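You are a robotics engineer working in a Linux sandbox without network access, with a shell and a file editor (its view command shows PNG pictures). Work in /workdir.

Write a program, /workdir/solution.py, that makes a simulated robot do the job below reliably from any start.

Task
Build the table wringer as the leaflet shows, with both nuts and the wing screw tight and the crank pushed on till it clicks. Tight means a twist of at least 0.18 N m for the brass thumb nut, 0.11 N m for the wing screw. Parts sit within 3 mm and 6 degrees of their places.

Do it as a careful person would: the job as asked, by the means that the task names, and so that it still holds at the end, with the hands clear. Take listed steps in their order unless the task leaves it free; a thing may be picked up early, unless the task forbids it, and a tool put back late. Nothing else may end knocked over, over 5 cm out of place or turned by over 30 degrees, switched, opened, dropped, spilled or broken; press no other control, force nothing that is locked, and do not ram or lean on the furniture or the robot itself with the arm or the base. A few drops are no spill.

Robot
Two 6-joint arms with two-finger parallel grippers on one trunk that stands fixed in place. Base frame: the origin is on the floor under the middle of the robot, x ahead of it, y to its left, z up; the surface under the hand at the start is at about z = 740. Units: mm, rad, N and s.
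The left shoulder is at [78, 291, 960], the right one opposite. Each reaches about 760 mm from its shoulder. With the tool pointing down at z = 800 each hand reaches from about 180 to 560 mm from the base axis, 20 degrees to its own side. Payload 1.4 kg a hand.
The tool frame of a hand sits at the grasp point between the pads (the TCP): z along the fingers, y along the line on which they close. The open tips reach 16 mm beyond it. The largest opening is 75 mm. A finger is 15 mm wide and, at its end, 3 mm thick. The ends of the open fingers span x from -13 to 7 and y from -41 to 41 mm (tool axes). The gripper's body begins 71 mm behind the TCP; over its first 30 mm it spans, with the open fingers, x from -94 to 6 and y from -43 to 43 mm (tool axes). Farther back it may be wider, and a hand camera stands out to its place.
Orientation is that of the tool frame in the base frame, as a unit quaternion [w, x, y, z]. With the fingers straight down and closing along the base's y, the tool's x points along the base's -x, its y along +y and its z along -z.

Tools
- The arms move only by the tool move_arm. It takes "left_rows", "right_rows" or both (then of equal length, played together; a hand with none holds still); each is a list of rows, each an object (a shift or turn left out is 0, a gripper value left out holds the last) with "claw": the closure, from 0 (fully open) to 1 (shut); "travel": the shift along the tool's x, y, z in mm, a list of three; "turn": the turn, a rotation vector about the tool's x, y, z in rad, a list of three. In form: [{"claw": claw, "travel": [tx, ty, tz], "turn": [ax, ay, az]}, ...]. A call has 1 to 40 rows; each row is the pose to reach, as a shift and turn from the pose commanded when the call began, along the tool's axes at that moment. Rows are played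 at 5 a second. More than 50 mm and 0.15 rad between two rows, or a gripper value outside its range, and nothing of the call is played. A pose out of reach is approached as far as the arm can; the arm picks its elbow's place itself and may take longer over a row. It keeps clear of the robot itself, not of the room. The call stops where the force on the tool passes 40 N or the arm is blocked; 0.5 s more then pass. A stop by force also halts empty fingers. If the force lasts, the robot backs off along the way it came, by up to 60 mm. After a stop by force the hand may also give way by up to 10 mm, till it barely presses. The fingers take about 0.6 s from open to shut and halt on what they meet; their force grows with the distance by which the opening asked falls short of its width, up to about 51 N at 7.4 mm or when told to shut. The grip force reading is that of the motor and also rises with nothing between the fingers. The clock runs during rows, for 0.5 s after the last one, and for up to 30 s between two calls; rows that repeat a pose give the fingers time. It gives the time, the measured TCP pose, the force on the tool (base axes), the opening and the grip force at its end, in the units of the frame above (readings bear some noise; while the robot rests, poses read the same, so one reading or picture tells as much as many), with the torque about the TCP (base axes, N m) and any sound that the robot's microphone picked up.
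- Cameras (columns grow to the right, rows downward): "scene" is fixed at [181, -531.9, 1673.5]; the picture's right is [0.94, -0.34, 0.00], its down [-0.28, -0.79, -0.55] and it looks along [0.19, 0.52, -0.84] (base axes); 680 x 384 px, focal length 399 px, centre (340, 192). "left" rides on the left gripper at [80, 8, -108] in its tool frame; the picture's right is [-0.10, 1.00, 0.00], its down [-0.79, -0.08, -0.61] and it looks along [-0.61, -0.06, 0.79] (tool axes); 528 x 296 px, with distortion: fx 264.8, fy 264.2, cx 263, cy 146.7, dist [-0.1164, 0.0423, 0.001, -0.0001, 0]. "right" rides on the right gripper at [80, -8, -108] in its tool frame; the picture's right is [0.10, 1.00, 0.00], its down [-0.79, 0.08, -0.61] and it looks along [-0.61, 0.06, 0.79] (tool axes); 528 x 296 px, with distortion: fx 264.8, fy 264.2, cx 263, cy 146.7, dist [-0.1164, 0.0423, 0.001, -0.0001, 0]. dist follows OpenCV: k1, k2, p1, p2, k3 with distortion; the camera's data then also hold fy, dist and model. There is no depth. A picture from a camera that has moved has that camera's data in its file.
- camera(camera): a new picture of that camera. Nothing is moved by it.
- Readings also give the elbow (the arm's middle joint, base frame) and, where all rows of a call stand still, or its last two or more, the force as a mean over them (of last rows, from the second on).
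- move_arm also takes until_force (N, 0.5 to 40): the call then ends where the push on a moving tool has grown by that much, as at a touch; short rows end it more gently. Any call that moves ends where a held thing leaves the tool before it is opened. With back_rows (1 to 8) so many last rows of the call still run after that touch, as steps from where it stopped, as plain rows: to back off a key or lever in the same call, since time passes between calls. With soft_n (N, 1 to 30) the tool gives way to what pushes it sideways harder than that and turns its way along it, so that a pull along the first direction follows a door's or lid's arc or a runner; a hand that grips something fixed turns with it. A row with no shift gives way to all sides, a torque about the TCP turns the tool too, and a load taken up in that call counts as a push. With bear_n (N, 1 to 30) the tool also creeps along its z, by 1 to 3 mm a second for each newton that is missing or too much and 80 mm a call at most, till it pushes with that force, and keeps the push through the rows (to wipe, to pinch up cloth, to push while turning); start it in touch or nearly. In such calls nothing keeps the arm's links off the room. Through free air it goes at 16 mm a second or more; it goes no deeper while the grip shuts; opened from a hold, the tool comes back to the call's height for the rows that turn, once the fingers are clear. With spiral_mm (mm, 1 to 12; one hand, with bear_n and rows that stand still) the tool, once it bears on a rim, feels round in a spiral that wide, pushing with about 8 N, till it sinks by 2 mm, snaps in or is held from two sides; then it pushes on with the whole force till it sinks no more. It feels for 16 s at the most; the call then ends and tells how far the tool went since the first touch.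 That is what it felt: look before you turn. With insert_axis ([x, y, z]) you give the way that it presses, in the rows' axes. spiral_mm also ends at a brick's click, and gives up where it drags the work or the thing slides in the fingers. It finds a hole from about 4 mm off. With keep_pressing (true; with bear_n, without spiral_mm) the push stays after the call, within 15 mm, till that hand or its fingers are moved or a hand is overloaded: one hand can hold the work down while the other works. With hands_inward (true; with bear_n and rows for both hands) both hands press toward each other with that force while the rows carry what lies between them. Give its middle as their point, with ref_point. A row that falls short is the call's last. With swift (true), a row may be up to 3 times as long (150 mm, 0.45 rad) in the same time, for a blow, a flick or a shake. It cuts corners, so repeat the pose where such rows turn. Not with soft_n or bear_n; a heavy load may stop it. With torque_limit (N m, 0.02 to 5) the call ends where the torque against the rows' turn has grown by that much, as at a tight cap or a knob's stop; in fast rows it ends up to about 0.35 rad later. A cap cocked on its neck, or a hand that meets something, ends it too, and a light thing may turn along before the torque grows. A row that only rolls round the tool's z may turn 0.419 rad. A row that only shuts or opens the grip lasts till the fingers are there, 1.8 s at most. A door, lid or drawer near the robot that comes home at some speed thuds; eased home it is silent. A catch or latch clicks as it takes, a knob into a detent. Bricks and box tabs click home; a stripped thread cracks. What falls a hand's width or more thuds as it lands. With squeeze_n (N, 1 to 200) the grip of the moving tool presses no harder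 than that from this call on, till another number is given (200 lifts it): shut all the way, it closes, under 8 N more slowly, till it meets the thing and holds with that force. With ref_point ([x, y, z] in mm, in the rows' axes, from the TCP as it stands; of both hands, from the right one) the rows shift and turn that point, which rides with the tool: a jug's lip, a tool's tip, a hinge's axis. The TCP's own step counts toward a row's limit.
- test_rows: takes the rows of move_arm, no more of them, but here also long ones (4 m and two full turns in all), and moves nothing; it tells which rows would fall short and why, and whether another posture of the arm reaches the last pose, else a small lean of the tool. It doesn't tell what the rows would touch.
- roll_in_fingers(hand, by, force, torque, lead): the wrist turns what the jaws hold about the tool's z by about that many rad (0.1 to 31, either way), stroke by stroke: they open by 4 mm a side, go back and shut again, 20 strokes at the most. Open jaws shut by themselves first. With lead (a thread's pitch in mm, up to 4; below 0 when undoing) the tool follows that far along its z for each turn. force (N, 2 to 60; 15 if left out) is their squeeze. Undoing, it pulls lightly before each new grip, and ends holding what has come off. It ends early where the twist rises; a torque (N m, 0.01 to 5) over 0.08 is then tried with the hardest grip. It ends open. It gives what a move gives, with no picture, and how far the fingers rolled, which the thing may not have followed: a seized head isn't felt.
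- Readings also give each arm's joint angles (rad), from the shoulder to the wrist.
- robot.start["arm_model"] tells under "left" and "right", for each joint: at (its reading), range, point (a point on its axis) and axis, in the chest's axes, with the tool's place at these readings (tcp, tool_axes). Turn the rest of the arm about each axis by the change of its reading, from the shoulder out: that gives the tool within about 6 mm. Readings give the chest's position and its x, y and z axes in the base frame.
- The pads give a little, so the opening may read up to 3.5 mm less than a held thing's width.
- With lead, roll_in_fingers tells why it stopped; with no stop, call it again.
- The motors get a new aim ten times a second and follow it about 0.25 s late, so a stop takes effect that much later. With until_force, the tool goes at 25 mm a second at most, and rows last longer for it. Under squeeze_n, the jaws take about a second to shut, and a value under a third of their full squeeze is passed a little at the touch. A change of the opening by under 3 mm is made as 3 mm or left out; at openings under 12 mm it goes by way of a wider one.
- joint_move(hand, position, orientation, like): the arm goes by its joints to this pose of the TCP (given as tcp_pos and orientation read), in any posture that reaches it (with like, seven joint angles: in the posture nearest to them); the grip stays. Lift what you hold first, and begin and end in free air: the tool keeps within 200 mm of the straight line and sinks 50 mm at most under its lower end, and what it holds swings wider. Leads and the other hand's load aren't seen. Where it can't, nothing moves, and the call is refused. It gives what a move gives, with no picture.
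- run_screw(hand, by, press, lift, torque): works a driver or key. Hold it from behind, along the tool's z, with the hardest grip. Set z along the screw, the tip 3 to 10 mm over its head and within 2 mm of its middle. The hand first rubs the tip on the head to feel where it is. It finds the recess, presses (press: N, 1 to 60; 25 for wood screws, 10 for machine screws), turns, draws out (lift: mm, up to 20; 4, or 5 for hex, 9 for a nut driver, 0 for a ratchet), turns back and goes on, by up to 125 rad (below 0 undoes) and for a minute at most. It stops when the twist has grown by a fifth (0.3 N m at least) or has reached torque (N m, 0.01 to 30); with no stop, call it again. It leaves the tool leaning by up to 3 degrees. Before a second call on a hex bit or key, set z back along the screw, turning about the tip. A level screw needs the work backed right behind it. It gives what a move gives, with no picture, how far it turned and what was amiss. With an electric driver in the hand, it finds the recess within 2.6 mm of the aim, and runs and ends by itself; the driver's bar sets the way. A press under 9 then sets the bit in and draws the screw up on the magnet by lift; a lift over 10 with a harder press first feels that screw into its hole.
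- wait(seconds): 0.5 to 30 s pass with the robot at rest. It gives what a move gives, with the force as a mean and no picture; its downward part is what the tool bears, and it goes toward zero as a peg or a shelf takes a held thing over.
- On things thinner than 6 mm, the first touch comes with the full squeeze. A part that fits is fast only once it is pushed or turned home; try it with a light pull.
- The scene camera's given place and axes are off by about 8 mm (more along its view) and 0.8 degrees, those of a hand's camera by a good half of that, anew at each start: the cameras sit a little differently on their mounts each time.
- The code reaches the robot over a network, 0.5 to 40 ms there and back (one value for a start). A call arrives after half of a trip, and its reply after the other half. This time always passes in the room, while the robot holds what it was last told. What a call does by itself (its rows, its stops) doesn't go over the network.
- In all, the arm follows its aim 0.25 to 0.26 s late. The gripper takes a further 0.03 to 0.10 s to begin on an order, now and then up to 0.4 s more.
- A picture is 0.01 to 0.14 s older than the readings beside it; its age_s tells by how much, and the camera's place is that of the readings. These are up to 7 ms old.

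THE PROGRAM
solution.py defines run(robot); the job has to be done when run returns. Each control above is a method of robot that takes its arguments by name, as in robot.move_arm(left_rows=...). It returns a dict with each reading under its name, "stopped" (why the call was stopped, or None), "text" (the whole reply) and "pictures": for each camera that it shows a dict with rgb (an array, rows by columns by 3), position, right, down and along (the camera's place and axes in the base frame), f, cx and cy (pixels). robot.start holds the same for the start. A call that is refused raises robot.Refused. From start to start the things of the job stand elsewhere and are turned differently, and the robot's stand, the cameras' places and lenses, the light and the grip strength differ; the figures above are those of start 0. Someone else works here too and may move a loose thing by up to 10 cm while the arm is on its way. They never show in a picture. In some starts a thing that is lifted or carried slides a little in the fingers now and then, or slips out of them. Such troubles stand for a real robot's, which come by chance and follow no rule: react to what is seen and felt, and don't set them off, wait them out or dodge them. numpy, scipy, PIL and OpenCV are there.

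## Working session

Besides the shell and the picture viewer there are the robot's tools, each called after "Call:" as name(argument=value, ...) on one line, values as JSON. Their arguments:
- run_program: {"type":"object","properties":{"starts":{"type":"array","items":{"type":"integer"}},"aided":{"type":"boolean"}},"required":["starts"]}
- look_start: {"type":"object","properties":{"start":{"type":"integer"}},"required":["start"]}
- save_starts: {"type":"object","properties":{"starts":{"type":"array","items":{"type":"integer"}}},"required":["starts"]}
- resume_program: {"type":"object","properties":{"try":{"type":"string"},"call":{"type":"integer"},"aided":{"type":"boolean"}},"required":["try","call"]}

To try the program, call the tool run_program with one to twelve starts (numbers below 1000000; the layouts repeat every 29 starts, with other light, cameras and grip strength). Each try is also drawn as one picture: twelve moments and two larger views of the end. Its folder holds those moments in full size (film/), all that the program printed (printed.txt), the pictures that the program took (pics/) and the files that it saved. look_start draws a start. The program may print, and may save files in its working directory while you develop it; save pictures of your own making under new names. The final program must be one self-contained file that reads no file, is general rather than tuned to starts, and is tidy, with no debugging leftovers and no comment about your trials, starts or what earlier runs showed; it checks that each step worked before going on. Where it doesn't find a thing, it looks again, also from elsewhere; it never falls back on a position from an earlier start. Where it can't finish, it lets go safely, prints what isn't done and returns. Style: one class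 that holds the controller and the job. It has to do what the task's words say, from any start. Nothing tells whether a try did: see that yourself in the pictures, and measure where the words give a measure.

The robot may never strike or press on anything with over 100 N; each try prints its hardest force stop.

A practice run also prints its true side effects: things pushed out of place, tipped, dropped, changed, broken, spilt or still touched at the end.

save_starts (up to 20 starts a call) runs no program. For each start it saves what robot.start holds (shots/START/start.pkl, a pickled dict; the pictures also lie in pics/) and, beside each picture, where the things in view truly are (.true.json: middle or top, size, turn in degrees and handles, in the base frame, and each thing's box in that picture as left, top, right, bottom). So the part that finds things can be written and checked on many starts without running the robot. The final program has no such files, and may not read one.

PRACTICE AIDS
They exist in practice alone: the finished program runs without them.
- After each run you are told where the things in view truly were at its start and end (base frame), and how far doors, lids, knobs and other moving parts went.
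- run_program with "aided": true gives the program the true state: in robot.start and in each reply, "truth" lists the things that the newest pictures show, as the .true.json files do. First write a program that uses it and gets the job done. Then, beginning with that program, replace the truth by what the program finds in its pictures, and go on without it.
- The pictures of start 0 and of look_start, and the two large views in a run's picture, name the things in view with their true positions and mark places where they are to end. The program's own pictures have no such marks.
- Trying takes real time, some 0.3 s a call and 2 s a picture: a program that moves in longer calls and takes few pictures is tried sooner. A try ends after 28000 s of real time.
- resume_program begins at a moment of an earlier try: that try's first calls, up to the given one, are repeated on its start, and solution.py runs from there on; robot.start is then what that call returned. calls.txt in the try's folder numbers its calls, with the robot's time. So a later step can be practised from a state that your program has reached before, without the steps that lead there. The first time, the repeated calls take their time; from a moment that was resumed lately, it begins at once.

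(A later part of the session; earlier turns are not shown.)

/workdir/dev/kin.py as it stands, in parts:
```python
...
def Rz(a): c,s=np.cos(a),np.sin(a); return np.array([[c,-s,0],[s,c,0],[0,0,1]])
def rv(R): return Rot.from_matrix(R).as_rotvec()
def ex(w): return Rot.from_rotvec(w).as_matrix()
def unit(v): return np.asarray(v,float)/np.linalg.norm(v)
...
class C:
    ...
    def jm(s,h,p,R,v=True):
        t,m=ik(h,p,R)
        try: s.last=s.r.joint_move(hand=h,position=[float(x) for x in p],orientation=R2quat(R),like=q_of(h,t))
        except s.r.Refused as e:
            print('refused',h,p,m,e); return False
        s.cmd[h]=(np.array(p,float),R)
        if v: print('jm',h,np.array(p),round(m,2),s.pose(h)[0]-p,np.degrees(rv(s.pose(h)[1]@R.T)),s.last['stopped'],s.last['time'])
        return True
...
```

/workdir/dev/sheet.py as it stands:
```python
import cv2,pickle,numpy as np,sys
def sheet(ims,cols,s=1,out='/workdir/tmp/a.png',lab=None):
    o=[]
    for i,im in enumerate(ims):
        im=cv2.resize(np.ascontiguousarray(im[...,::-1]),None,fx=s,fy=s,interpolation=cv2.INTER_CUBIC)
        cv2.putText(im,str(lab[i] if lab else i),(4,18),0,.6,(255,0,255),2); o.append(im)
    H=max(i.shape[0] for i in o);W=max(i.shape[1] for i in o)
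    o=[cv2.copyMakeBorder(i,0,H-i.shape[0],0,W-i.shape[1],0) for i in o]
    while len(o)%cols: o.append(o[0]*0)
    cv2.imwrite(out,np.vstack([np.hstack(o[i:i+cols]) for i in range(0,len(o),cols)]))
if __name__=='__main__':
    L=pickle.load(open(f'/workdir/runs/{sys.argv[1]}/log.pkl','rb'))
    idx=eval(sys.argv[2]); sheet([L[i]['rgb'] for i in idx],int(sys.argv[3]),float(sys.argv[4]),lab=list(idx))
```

View /workdir/tmp/a.png

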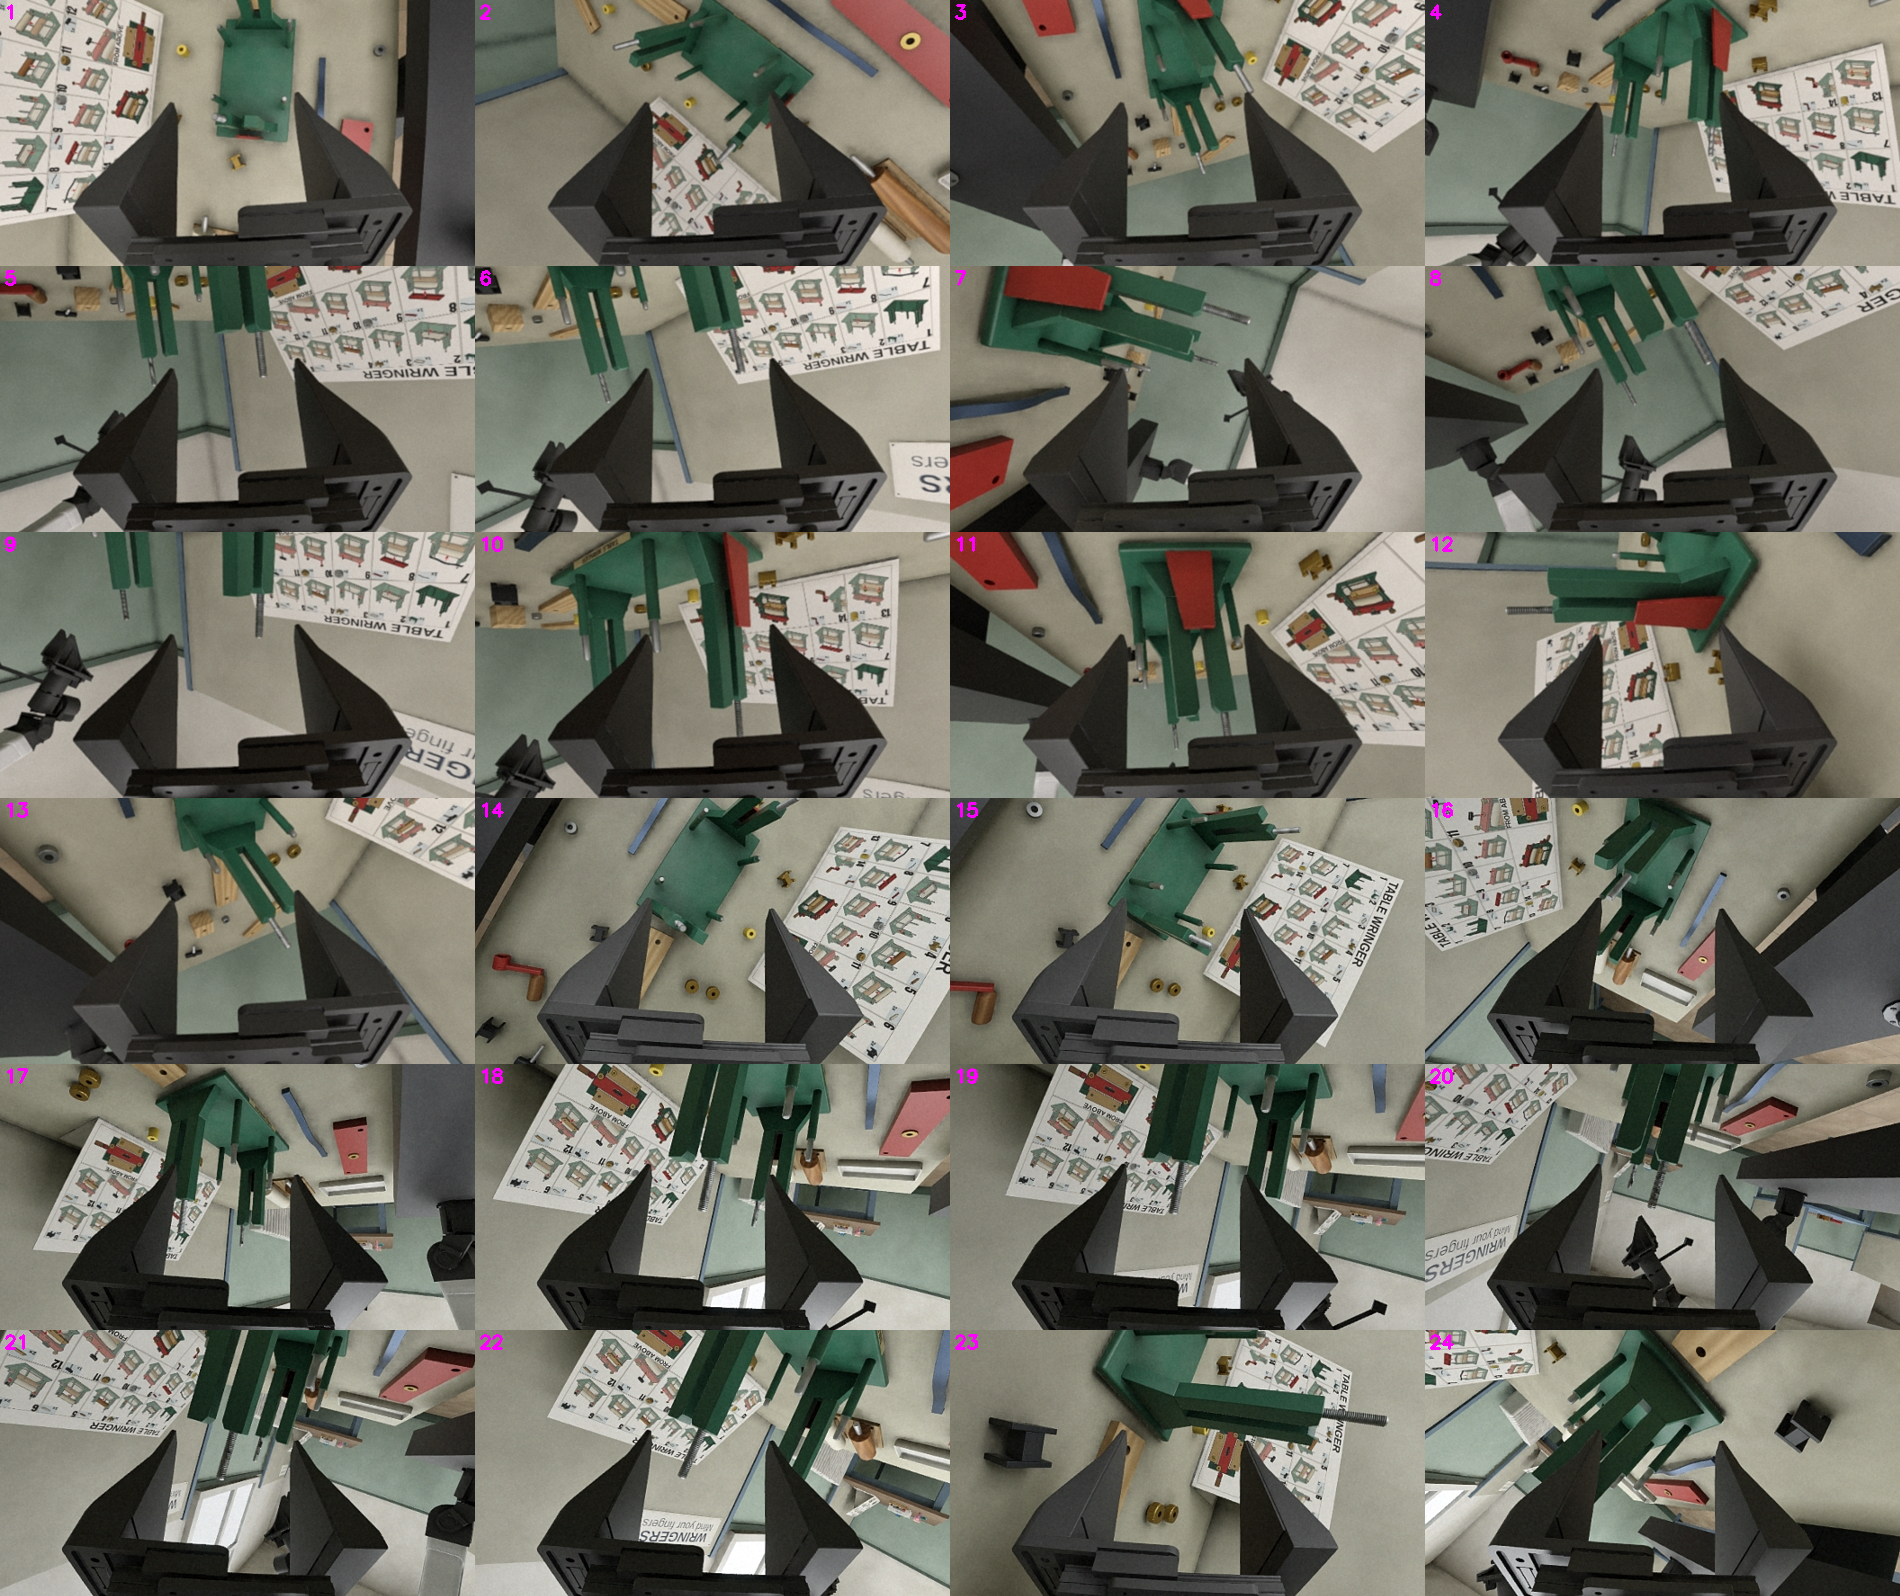

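```bash
cd /workdir; python3 - <<'E'
import sys; sys.path.insert(0,'dev')
from sheet import *
L=pickle.load(open('runs/006_start21/log.pkl','rb'))
g=lambda a:(255*(a/255.)**.65).astype('u1')
sheet([g(L[7]['rgb'][0:170,10:350]),g(L[12]['rgb'][0:170,70:410]),g(L[23]['rgb'][0:170,150:490]),g(L[20]['rgb'][0:170,100:440]),g(L[22]['rgb'][0:170,150:490]),g(L[10]['rgb'][0:170,60:400])],2,2.8)
E
```

```text
(no output)
```

View /workdir/tmp/a.png

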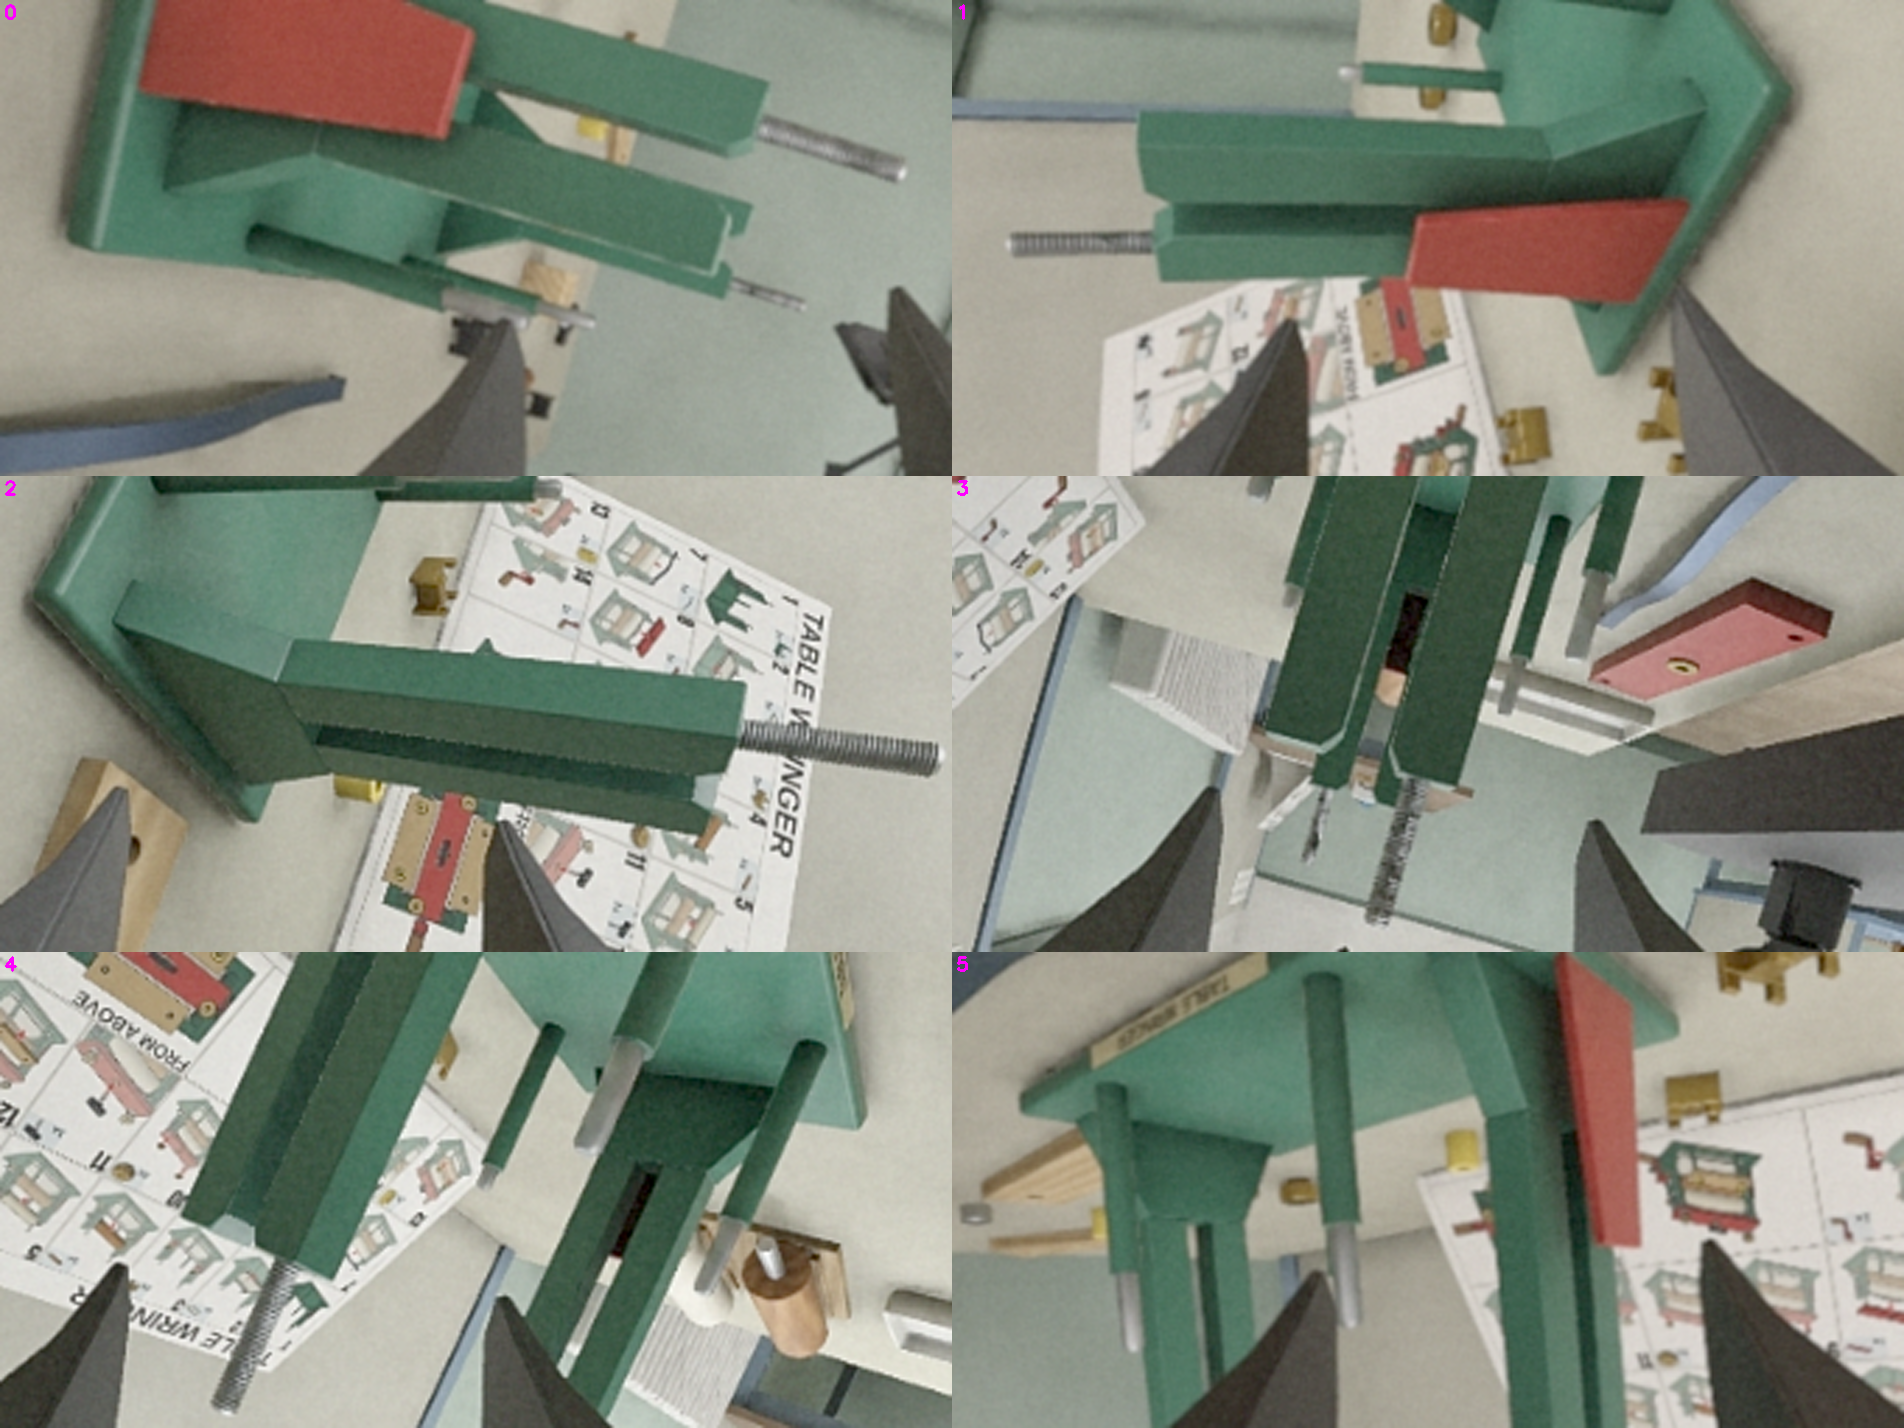

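```bash
cd /workdir; cat > dev/vis.py <<'E'
import numpy as np, cv2
from kin import *
def tf(R=None,p=(0,0,0)):
    T=np.eye(4); T[:3,3]=p
    if R is not None: T[:3,:3]=R
    return T
def inv(T): return tf(T[:3,:3].T,-T[:3,:3].T@T[:3,3])
def app(T,X): return np.asarray(X,float)@T[:3,:3].T+T[:3,3]
def twist(v): return tf(ex(v[3:6]),v[:3])
def untwist(T): return np.r_[T[:3,3],rv(T[:3,:3])]
AXES={'z':np.eye(3),'x':np.array([[0,0,1.],[1,0,0],[0,1,0]]),'y':np.array([[1.,0,0],[0,0,1],[0,1,0]])}
def prism(poly,axis,lo,hi,mat):
    """convex polygon (in the two other axes, in xyz order) drawn out along an axis"""
    A=AXES[axis]; P=np.array(poly,float); n=len(P); lo,hi=min(lo,hi),max(lo,hi)
    a=np.c_[P,np.full(n,lo)]@A.T; b=np.c_[P,np.full(n,hi)]@A.T
    N=np.cross(np.roll(a,-1,0)-a,A[:,2]); N/=np.linalg.norm(N,axis=1)[:,None]
    N*=np.sign(((a-a.mean(0))*N).sum(1))[:,None]
    planes=np.r_[np.c_[N,(N*a).sum(1)],[np.r_[A[:,2],hi],np.r_[-A[:,2],-lo]]]
    edges=np.r_[np.stack([a,np.roll(a,-1,0)],1),np.stack([b,np.roll(b,-1,0)],1),np.stack([a,b],1)]
    return dict(planes=planes,edges=edges,mat=mat,verts=np.r_[a,b])
def box(x0,x1,y0,y1,z0,z1,mat): return prism([(x0,y0),(x1,y0),(x1,y1),(x0,y1)],'z',z0,z1,mat)
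def cyl(c,axis,lo,hi,r,mat,r2=None):
    A=AXES[axis]; r2=r if r2 is None else r2
    if lo>hi: lo,hi,r,r2=hi,lo,r2,r
    a,b=A@[c[0],c[1],lo],A@[c[0],c[1],hi]; t=np.arange(24)*np.pi/12
    U=np.c_[np.cos(t),np.sin(t),0*t]@A.T; N=U+A[:,2]*(r-r2)/(hi-lo); N/=np.linalg.norm(N,axis=1)[:,None]
    planes=np.r_[np.c_[N,(N*(a+U*r*.996)).sum(1)],[np.r_[A[:,2],hi],np.r_[-A[:,2],-lo]]]
    return dict(planes=planes,round=(a,b,r,r2,A),mat=mat,verts=np.r_[a+U*r,b+U*r2])
class Model:
    def __init__(s,pieces,step=3.):
        s.pieces=pieces; s.step=step
        s.planes=np.concatenate([p['planes'] for p in pieces]); s.first=np.cumsum([0]+[len(p['planes']) for p in pieces])
        s.mat=np.array([p['mat'] for p in pieces]); s.verts=np.concatenate([p['verts'] for p in pieces])
        s.ball=np.array([np.r_[c:=(p['verts'].max(0)+p['verts'].min(0))/2,np.linalg.norm(p['verts']-c,axis=1).max()] for p in pieces])
        X,D,K=[],[],[]
        for k,p in enumerate(pieces):
            if 'edges' in p:
                for a,b in p['edges']:
                    L=np.linalg.norm(b-a); n=int(L/step+.43)
                    if n: X.append(a+(b-a)*((np.arange(n)+.5)/n)[:,None]); D.append(np.tile((b-a)/L,(n,1))); K+=[k]*n
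            else:
                a,b,r,r2,A=p['round']
                for c,q in ((a,r),(b,r2))[int(p['mat']=='hole' and 0):]:
                    n=max(10,int(6.28*q/step)); t=(np.arange(n)+.3)*2*np.pi/n
                    X.append(c+q*np.c_[np.cos(t),np.sin(t),0*t]@A.T); D.append(np.c_[-np.sin(t),np.cos(t),0*t]@A.T); K+=[k]*n
        s.X,s.D,s.K=np.concatenate(X),np.concatenate(D),np.array(K)
    def edges(s,eye):
        X,D,K=[s.X],[s.D],[s.K]
        for k,p in enumerate(s.pieces):
            if 'round' in p:
                a,b,r,r2,A=p['round']; e=(eye-a)@A; L=np.linalg.norm(b-a); n=int(L/s.step+.43)
                c=(r+(r2-r)*e[2]/L)/max(np.hypot(e[0],e[1]),1e-6)
                if n and abs(c)<1:
                    for sg in (1,-1):
                        t=np.arctan2(e[1],e[0])+sg*np.arccos(c); u=A@[np.cos(t),np.sin(t),0]; d=b+u*r2-a-u*r
                        X.append(a+u*r+d*((np.arange(n)+.5)/n)[:,None]); D.append(np.tile(unit(d),(n,1))); K.append(np.full(n,k))
        return np.concatenate(X),np.concatenate(D),np.concatenate(K)
    def cast(s,eye,rays):
        """depth (in ray lengths), piece and plane of the first hit"""
        depth=np.full(len(rays),np.inf); piece=np.full(len(rays),-1); plane=np.zeros(len(rays),int)
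        C=s.ball[:,:3]-eye; near=(C*C).sum(1)-(rays@C.T)**2/(rays*rays).sum(1)[:,None]<s.ball[:,3]**2
        for k in range(len(s.pieces)):
            i=np.flatnonzero(near[:,k])
            if not len(i): continue
            P=s.planes[s.first[k]:s.first[k+1]]; den=rays[i]@P[:,:3].T; den[abs(den)<1e-9]=1e-9; t=(P[:,3]-P[:,:3]@eye)/den
            tin=np.where(den<0,t,-np.inf); j=tin.argmax(1); t0=tin.max(1); ok=(t0<np.where(den>0,t,np.inf).min(1))&(t0>0)&(t0<depth[i])
            i=i[ok]; depth[i]=t0[ok]; piece[i]=k; plane[i]=s.first[k]+j[ok]
        return depth,piece,plane
class Pic:
    def __init__(s,p):
        s.raw=p; s.rgb=np.asarray(p['rgb']); s.f=np.array([p['f'],p.get('fy',p['f'])]); s.c=np.array([p['cx'],p['cy']]); s.k=np.array(p.get('dist',np.zeros(5)),float)
        u,_,v=np.linalg.svd(np.c_[p['right'],p['down'],p['along']]); s.T=tf(u@v,p['position']); s.img=s.rgb.astype('f4'); s.H,s.W=s.rgb.shape[:2]
        s.hide=np.zeros((s.H,s.W),bool)
    def px(s,Y):
        n=Y[...,:2]/np.maximum(Y[...,2:],1e-3); x,y=n[...,0],n[...,1]; r=np.minimum(x*x+y*y,4); k=s.k; g=1+k[0]*r+k[1]*r*r
        return np.stack([x*g+2*k[2]*x*y+k[3]*(r+2*x*x),y*g+k[2]*(r+2*y*y)+2*k[3]*x*y],-1)*s.f+s.c-.5*PIXOFF
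    def ray(s,uv):
        uv=np.asarray(uv,float); Y=np.concatenate([(uv-s.c)/s.f,np.ones(uv.shape[:-1]+(1,))],-1)
        for _ in range(12): Y[...,:2]+=(uv-s.px(Y))/s.f
        return Y
    def at(s,uv,img=None):
        uv=np.asarray(uv,'f4'); m=uv.reshape(len(uv),-1,2); img=s.img if img is None else img
        return cv2.remap(img,m[...,0],m[...,1],cv2.INTER_LINEAR,borderMode=cv2.BORDER_REPLICATE).reshape(uv.shape[:-1]+img.shape[2:])
PIXOFF=0
def visible(pic,M,T,others=(),gap=.45):
    """edge samples of model M at pose T (model to camera) that show as edges"""
    eye=inv(T)[:3,3]; X,D,K=M.edges(eye); Y=app(T,X); uv=pic.px(Y)
    ok=(Y[:,2]>20)&(uv[:,0]>3)&(uv[:,0]<pic.W-4)&(uv[:,1]>3)&(uv[:,1]<pic.H-4)
    ok[ok]=~pic.hide[uv[ok,1].astype(int),uv[ok,0].astype(int)]
    idx=np.flatnonzero(ok); X,D,K,Y,uv=X[ok],D[ok],K[ok],Y[ok],uv[ok]
    V=X-eye; L=np.linalg.norm(V,axis=1); S=np.cross(D,V); sn=np.linalg.norm(S,axis=1); S*=(gap*Y[:,2]/pic.f[0]/np.maximum(sn,1e-9))[:,None]
    n=len(X); rays=np.r_[V+S,V-S]; d,pc,pl=M.cast(eye,rays); mat=np.where(pc<0,'',M.mat[pc]).astype('U8'); N=M.planes[pl,:3]; own=pc>=0
    for M2,T2 in others:
        A=inv(T2)@T; d2,pc2,pl2=M2.cast(app(A,eye),rays@A[:3,:3].T); b=d2<d
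        d[b]=d2[b]; mat[b]=M2.mat[pc2[b]]; own[b]=False
    off=(d-1)*np.r_[L,L]; a,b=slice(0,n),slice(n,None); tol=1.5+Y[:,2]/200
    seen=M.cast(eye,V)[0]; ok=((1-seen)*L<.6)&(sn>.25*L)&(np.minimum(off[a],off[b])>-tol*2)&((own[a]&(off[a]<tol*3))|(own[b]&(off[b]<tol*3)))
    with np.errstate(invalid='ignore'): jump=~(abs(off[a]-off[b])<6*tol)
    ok&=(mat[a]!=mat[b])|((N[a]*N[b]).sum(1)<.85)|jump
    nv=pic.px(app(T,X+S))-uv; t=pic.px(app(T,X+D*.1))-uv; nn=np.c_[t[:,1],-t[:,0]]; nn/=np.maximum(np.linalg.norm(nn,axis=1),1e-9)[:,None]; nn*=np.sign((nn*nv).sum(1))[:,None]
    flip=off[a]<off[b]; nn[flip]*=-1; inner=np.where(flip,mat[a],mat[b]); outer=np.where(flip,mat[b],mat[a])
    return dict(X=X[ok],uv=uv[ok],n=nn[ok],inner=inner[ok],outer=outer[ok],idx=idx[ok],K=K[ok],eye=eye)
def candidates(pic,E,reach,keep=3):
    """offsets along the normals, and weights, of the strongest colour steps"""
    s=np.arange(-reach-2,reach+2.01,.5); n=E['n']; t=np.c_[-n[:,1],n[:,0]]
    P=sum(pic.at(E['uv'][:,None]+n[:,None]*s[:,None]+t[:,None]*o) for o in (-1,0,1))/3
    G=np.linalg.norm(P[:,3:]-P[:,:-3],axis=2); s=s[3:]-.75
    G[:,1:-1]=(G[:,2:]+2*G[:,1:-1]+G[:,:-2])/4
    l,m,r=G[:,:-2],G[:,1:-1],G[:,2:]; s=s[1:-1]
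    sc=np.where((m>l)&(m>=r)&(m>7),m,0); pos=s+.25*(r-l)/np.maximum(2*m-l-r,1e-6)
    j=np.argsort(-sc,1)[:,:keep]; return np.take_along_axis(pos,j,1),np.take_along_axis(sc,j,1)
def pick(off,sc,e,sig):
    w=np.minimum(sc/30,1)*np.sqrt(sc/np.maximum(sc.max(1,keepdims=True),1e-6))/(1+((off-e[:,None])/sig)**2)**2
    j=w.argmax(1); i=np.arange(len(j)); return off[i,j]-e,w[i,j]
def jac(pic,T,X,n):
    """change of the normal offset for a twist in the model's axes"""
    Y=app(T,X); u=pic.px(Y); g=np.stack([((pic.px(Y+T[:3,i]*.05)-u)*n).sum(1)/.05 for i in range(3)],1)
    return np.c_[g,np.cross(X,g)]
def fit(pic,M,T,info=None,others=(),reaches=(10,5,3,2)):
    T0=T; info=np.diag([1e-4]*3+[1.]*3) if info is None else info; q=0;H=info
    for reach in reaches:
        E=visible(pic,M,T,others)
        if len(E['X'])<8: return T,0,info,E
        off,sc=candidates(pic,E,reach)
        for sig in np.geomspace(reach*.8,max(reach*.25,.6),5):
            e=((pic.px(app(T,E['X']))-E['uv'])*E['n']).sum(1); r,w=pick(off,sc,e,sig); J=jac(pic,T,E['X'],E['n']); w=w/sig**2*.5
            H=J.T@(J*w[:,None])+info; T=T@twist(np.linalg.solve(H,J.T@(w*r)-info@untwist(inv(T0)@T)))
    q=np.mean((abs(r)<.8)&(w>0)); E['r']=r;E['w']=w;E['e']=e
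    return T,q,H,E
def draw(pic,items,s=3,box=None,gam=.7):
    im=cv2.resize((255*(pic.rgb/255.)**gam).astype('u1'),None,fx=s,fy=s,interpolation=cv2.INTER_CUBIC)
    for i,(M,T) in enumerate(items):
        E=visible(pic,M,T,[o for j,o in enumerate(items) if j!=i])
        for u in E['uv']: cv2.circle(im,tuple((((u+.5)*s-.5)*16).astype(int)),14,(255,0,255) if i%2==0 else (0,255,255),-1,cv2.LINE_AA,4)
    if box is not None: im=im[int(max(box[1],0)*s):int(box[3]*s),int(max(box[0],0)*s):int(box[2]*s)]
    return im
def bundle(build,P,names,obs,rounds=6,reach=3,v=True,prior=.05):
    """obs: list of [pic,T]; fits the named parameters and the poses"""
    for it in range(rounds):
        M=build(P); Ms=[]
        for k in names:
            for d in (.01,-.01):
                M2=build({**P,k:P[k]+d})
                if len(M2.X)==len(M.X): break
            Ms.append((M2,d))
        A=np.eye(len(names))*prior; b=np.zeros(len(names)); qs=[]
        for o in obs:
            info=o[2] if len(o)>2 else None
            pic=o[0]; o[1],q,H,E=fit(pic,M,o[1],info,reaches=(reach,)); qs.append(q); T=o[1]
            if q<.3: continue
            X0=M.edges(E['eye'])[0]; u0=pic.px(app(T,E['X'])); cols=[]
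            for M2,d in Ms:
                X2=M2.edges(E['eye'])[0]
                cols.append(((pic.px(app(T,X2[E['idx']]))-u0)*E['n']).sum(1)/d if len(X2)==len(X0) else np.zeros(len(u0)))
            Jp=np.array(cols).T; J=jac(pic,T,E['X'],E['n']); w=E['w']; B=Jp.T@(J*w[:,None])
            A+=Jp.T@(Jp*w[:,None])-B@np.linalg.solve(H,B.T); b+=Jp.T@(w*E['r'])
        d=np.linalg.solve(A,b)
        for k,x in zip(names,d): P[k]+=float(np.clip(1.3*x,-1.5,1.5))
    if v: print({k:round(P[k],2) for k in names},'\nsd',np.sqrt(np.diag(np.linalg.inv(A))),'\nq',np.array(qs))
    return P
E
cat > dev/fm.py <<'E'
from vis import *
from sheet import sheet
FP=dict(bx=121,by=70,bz=10,x0=93,x1=109,fy=48,fz=55,y0=7,y1=27,top=175,ch=4,cz=4,sx=101,sy=17,sr=4,sz=218,px=64,py=57,pr=5,pz=78,qr=3.5,qz=105,r0=115,r1=119,ry0=25,ry1=18,rz=92,sl=55)
def frame(P):
    g=type('g',(),P); L=[box(-g.bx,g.bx,-g.by,g.by,0,g.bz,'green')]
    for s in (1,-1):
        L.append(prism([(-g.fy,g.bz),(g.fy,g.bz),(g.y1,g.fz),(-g.y1,g.fz)],'x',s*g.x0,s*g.x1,'green'))
        L.append(cyl((s*g.sx,-s*g.sy),'z',g.top,g.sz,g.sr,'steel'))
        for t in (1,-1):
            L.append(prism([(t*g.y0,g.fz),(t*g.y1,g.fz),(t*g.y1,g.top),(t*(g.y0+g.ch),g.top),(t*g.y0,g.top-g.cz)],'x',s*g.x0,s*g.x1,'green'))
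            L+= [cyl((s*g.px,t*g.py),'z',g.bz,g.pz,g.pr,'green'),cyl((s*g.px,t*g.py),'z',g.pz,g.qz,g.qr,'steel')]
    L.append(prism([(-g.ry0,g.bz),(g.ry0,g.bz),(g.ry1,g.rz),(-g.ry1,g.rz)],'x',-g.r1,-g.r0,'red'))
    return Model(L,4.)
def fingers(L,h):
    a=np.array([p['rgb'].max(2) for p in L if p['cam']==h]); m=(np.percentile(a,70,axis=0)<100)
    m[:95]=0; m=cv2.morphologyEx(m.astype('u1'),cv2.MORPH_OPEN,np.ones((3,3)))
    return cv2.dilate(m,np.ones((9,9)))>0
def green(pic):
    r,g,b=cv2.GaussianBlur(pic.img,(0,0),1).transpose(2,0,1)+4
    return (g>1.35*r)&(g>1.05*b)
def sil(pic,M,T,mats=None):
    m=np.zeros((pic.H,pic.W),'u1')
    for p in M.pieces:
        if mats is None or p['mat'] in mats:
            Y=app(T,p['verts'])
            if Y[:,2].min()>10: cv2.fillConvexPoly(m,cv2.convexHull(np.clip(pic.px(Y),-3000,3000).round().astype('i4')),1)
    return m
def coarse(pic,M,T):
    g=np.where(pic.hide,0,green(pic)*2.-1).astype('f4'); g=cv2.copyMakeBorder(g,40,40,40,40,0,value=0)
    for it in range(2):
        m=sil(pic,M,T,['green']).astype('f4'); c=cv2.matchTemplate(g,m,cv2.TM_CCORR); y,x=np.unravel_index(c.argmax(),c.shape)
        ys,xs=np.nonzero(m); u=np.array([xs.mean(),ys.mean()]); a,b=unit(pic.ray(u)),unit(pic.ray(u+[x-40,y-40]))
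        T=tf(ex(np.cross(a,b)))@T
    return T
if __name__=='__main__':
    obs=[];M=frame(FP)
    for run,F in (('006_start21',(419,57,-91)),('006_start6',(402,94,91))):
        L=pickle.load(open(f'/workdir/runs/{run}/log.pkl','rb')); hide={h:fingers(L,h) for h in SIDE}
        for p in L[1:]:
            pic=Pic(p); pic.hide=hide[p['cam']]; pic.F=tf(Rz(np.radians(F[2])),[F[0],F[1],740]); T=coarse(pic,M,inv(pic.T)@pic.F)
            T,q,H,E=fit(pic,M,T,reaches=(14,10,7,5)); obs.append([pic,T])
    names=[k for k in FP if k not in('bx','sl')]
    bundle(frame,FP,names,obs,4,6); bundle(frame,FP,names,obs,6,3)
    pickle.dump((FP,obs),open('/workdir/tmp/fobs.pkl','wb')); M=frame(FP)
    sheet([draw(obs[i][0],[(M,obs[i][1])],3,(60,0,460,200)) for i in (1,6,11,22,9,16)],2,.8)
E
cd dev; time python3 fm.py
```

```text
{'by': 69.32, 'bz': 9.94, 'x0': 92.44, 'x1': 107.4, 'fy': 49.51, 'fz': 54.46, 'y0': 6.87, 'y1': 26.61, 'top': 171.96, 'ch': 4.08, 'cz': 5.67, 'sx': 99.74, 'sy': 16.4, 'sr': 3.56, 'sz': 213.75, 'px': 60.05, 'py': 57.7, 'pr': 5.6, 'pz': 75.72, 'qr': 4.48, 'qz': 101.78, 'r0': 119.39, 'r1': 120.58, 'ry0': 24.72, 'ry1': 15.2, 'rz': 95.23} 
sd [0.12 0.24 0.16 0.17 0.18 0.36 0.05 0.06 0.44 0.22 0.19 0.19 0.09 0.06 0.52 0.13 0.11 0.05 0.41 0.08 0.4  0.34 0.23 0.28 0.26 0.45] 
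q [0.64 0.74 0.68 0.67 0.8  0.3  0.65 0.71 0.47 0.61 0.7  0.48 0.69 0.8  0.77 0.82 0.81 0.78 0.72 0.71 0.65 0.58 0.74 0.68 0.78 0.81 0.6  0.77 0.74 0.81 0.83 0.81 0.77 0.76 0.84 0.73 0.72 0.77 0.81
 0.82 0.73 0.79 0.7  0.83 0.77 0.72 0.74 0.72 0.59 0.61 0.66 0.79]
{'by': 68.27, 'bz': 8.51, 'x0': 91.42, 'x1': 106.47, 'fy': 48.56, 'fz': 53.47, 'y0': 6.75, 'y1': 25.94, 'top': 171.38, 'ch': 3.94, 'cz': 5.56, 'sx': 98.82, 'sy': 16.06, 'sr': 3.51, 'sz': 213.11, 'px': 58.94, 'py': 56.64, 'pr': 5.48, 'pz': 74.19, 'qr': 4.21, 'qz': 100.87, 'r0': 118.78, 'r1': 119.35, 'ry0': 24.11, 'ry1': 14.42, 'rz': 94.81} 
sd [0.07 0.15 0.1  0.11 0.11 0.22 0.03 0.04 0.28 0.13 0.11 0.12 0.05 0.03 0.33 0.08 0.07 0.03 0.25 0.05 0.25 0.16 0.15 0.16 0.13 0.26] 
q [0.64 0.75 0.72 0.7  0.81 0.32 0.72 0.75 0.52 0.66 0.7  0.51 0.7  0.79 0.79 0.83 0.83 0.8  0.81 0.78 0.67 0.63 0.8  0.71 0.8  0.77 0.69 0.77 0.75 0.83 0.84 0.82 0.79 0.8  0.87 0.77 0.7  0.78 0.79
 0.8  0.76 0.8  0.75 0.82 0.76 0.75 0.75 0.79 0.72 0.63 0.73 0.76]
real	0m17.891s
user	0m17.475s
sys	0m0.548s
```

View /workdir/tmp/a.png

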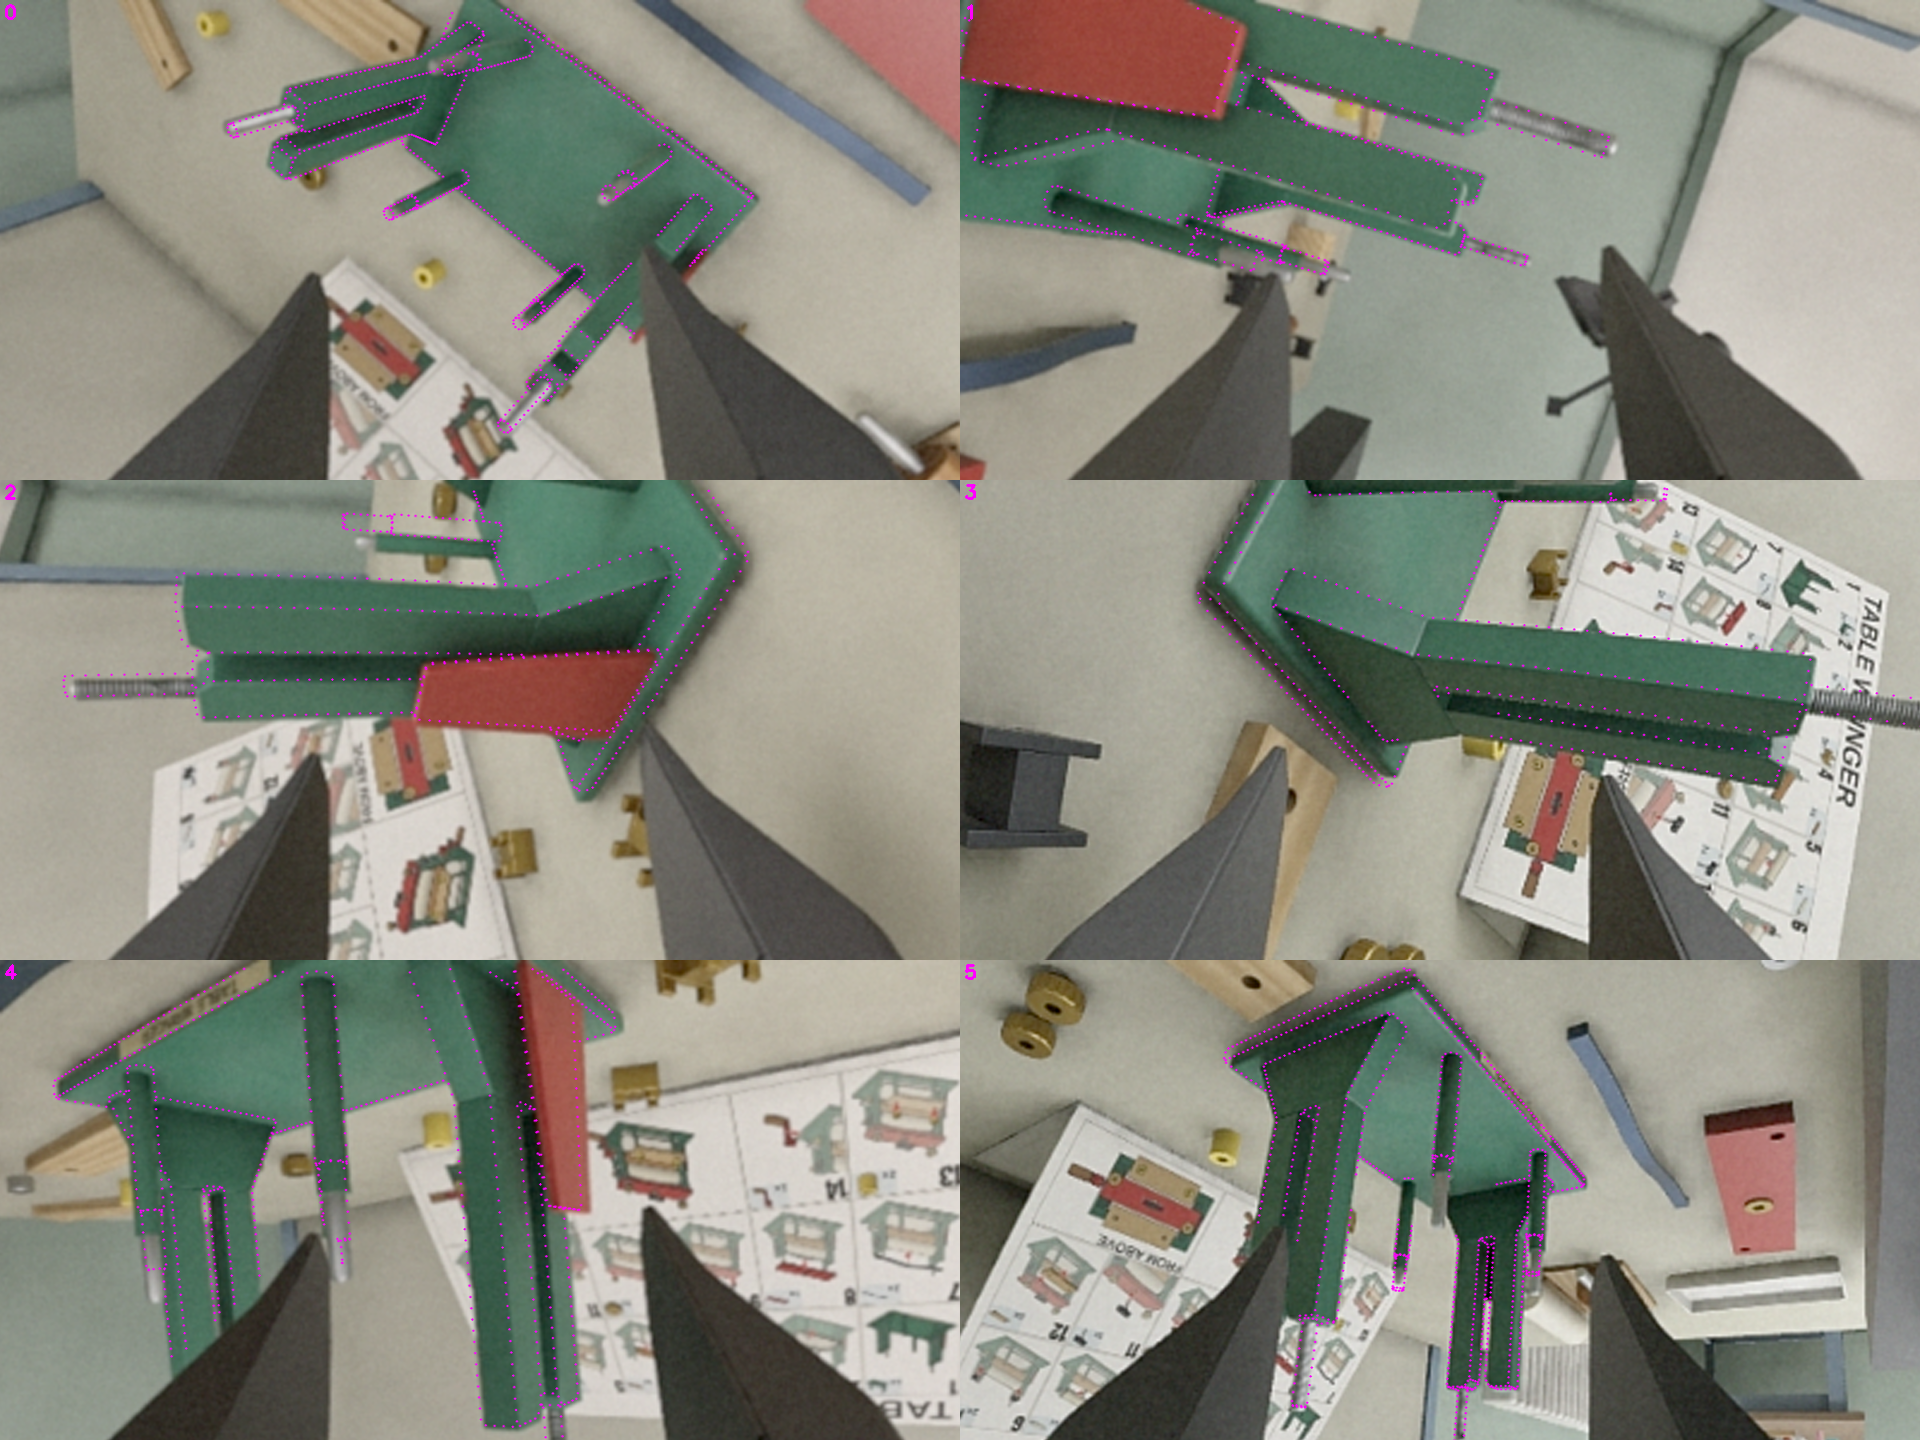

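```bash
cd /workdir/dev; python3 - <<'E'
s=open('fm.py').read()
s=s.replace("cyl((s*g.px,t*g.py),'z',g.pz,g.qz,g.qr,'steel')]","cyl((s*g.px,t*g.py),'z',g.pz,g.qz if t>0 else g.qf,g.qr,'steel')]")
s=s.replace("box(-g.bx,g.bx,-g.by,g.by,0,g.bz,'green')","box(-g.bx,g.bx,-g.by,g.by,g.b0,g.bz,'green')")
s=s.replace(s[s.index('FP=dict'):s.index('def frame')],"FP=dict(bx=120,by=69.5,b0=1,bz=10,x0=92.5,x1=107.5,fy=50,fz=55,y0=7,y1=26.5,top=174,ch=4,cz=5.6,sx=100,sy=16.5,sr=3.8,sz=217,px=60,py=58,pr=5.6,pz=84,qr=4,qz=100,qf=115,r0=119,r1=122,ry0=25,ry1=15,rz=96,sl=55)\n")
s=s.replace("('bx','sl')","('sx','sl','bz')").replace("6,3)\n","12,3)\n")
open('fm.py','w').write(s)
E
time python3 fm.py | tail -5
```

```text
 0.84 0.8  0.83 0.78 0.86 0.85 0.75 0.8  0.85 0.8  0.79 0.79 0.81]
{'bx': 121.39, 'by': 69.29, 'b0': 1.53, 'x0': 92.4, 'x1': 107.33, 'fy': 49.28, 'fz': 53.88, 'y0': 6.9, 'y1': 26.57, 'top': 170.92, 'ch': 3.88, 'cz': 5.69, 'sy': 16.43, 'sr': 3.63, 'sz': 211.81, 'px': 59.93, 'py': 57.56, 'pr': 5.6, 'pz': 83.61, 'qr': 3.88, 'qz': 94.47, 'qf': 112.47, 'r0': 119.29, 'r1': 122.86, 'ry0': 24.1, 'ry1': 14.11, 'rz': 95.58} 
sd [0.14 0.07 0.13 0.06 0.06 0.1  0.14 0.03 0.03 0.16 0.11 0.09 0.05 0.03 0.2  0.06 0.06 0.02 0.11 0.04 0.15 0.15 0.13 0.12 0.14 0.12 0.16] 
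q [0.7  0.78 0.74 0.79 0.89 0.9  0.81 0.79 0.9  0.8  0.77 0.63 0.79 0.82 0.82 0.84 0.87 0.92 0.89 0.86 0.85 0.65 0.81 0.79 0.86 0.85 0.76 0.83 0.8  0.89 0.91 0.9  0.87 0.85 0.92 0.86 0.82 0.86 0.89
 0.85 0.82 0.83 0.8  0.89 0.86 0.81 0.82 0.84 0.8  0.81 0.79 0.82]
real	0m26.490s
user	0m26.349s
sys	0m0.317s
```

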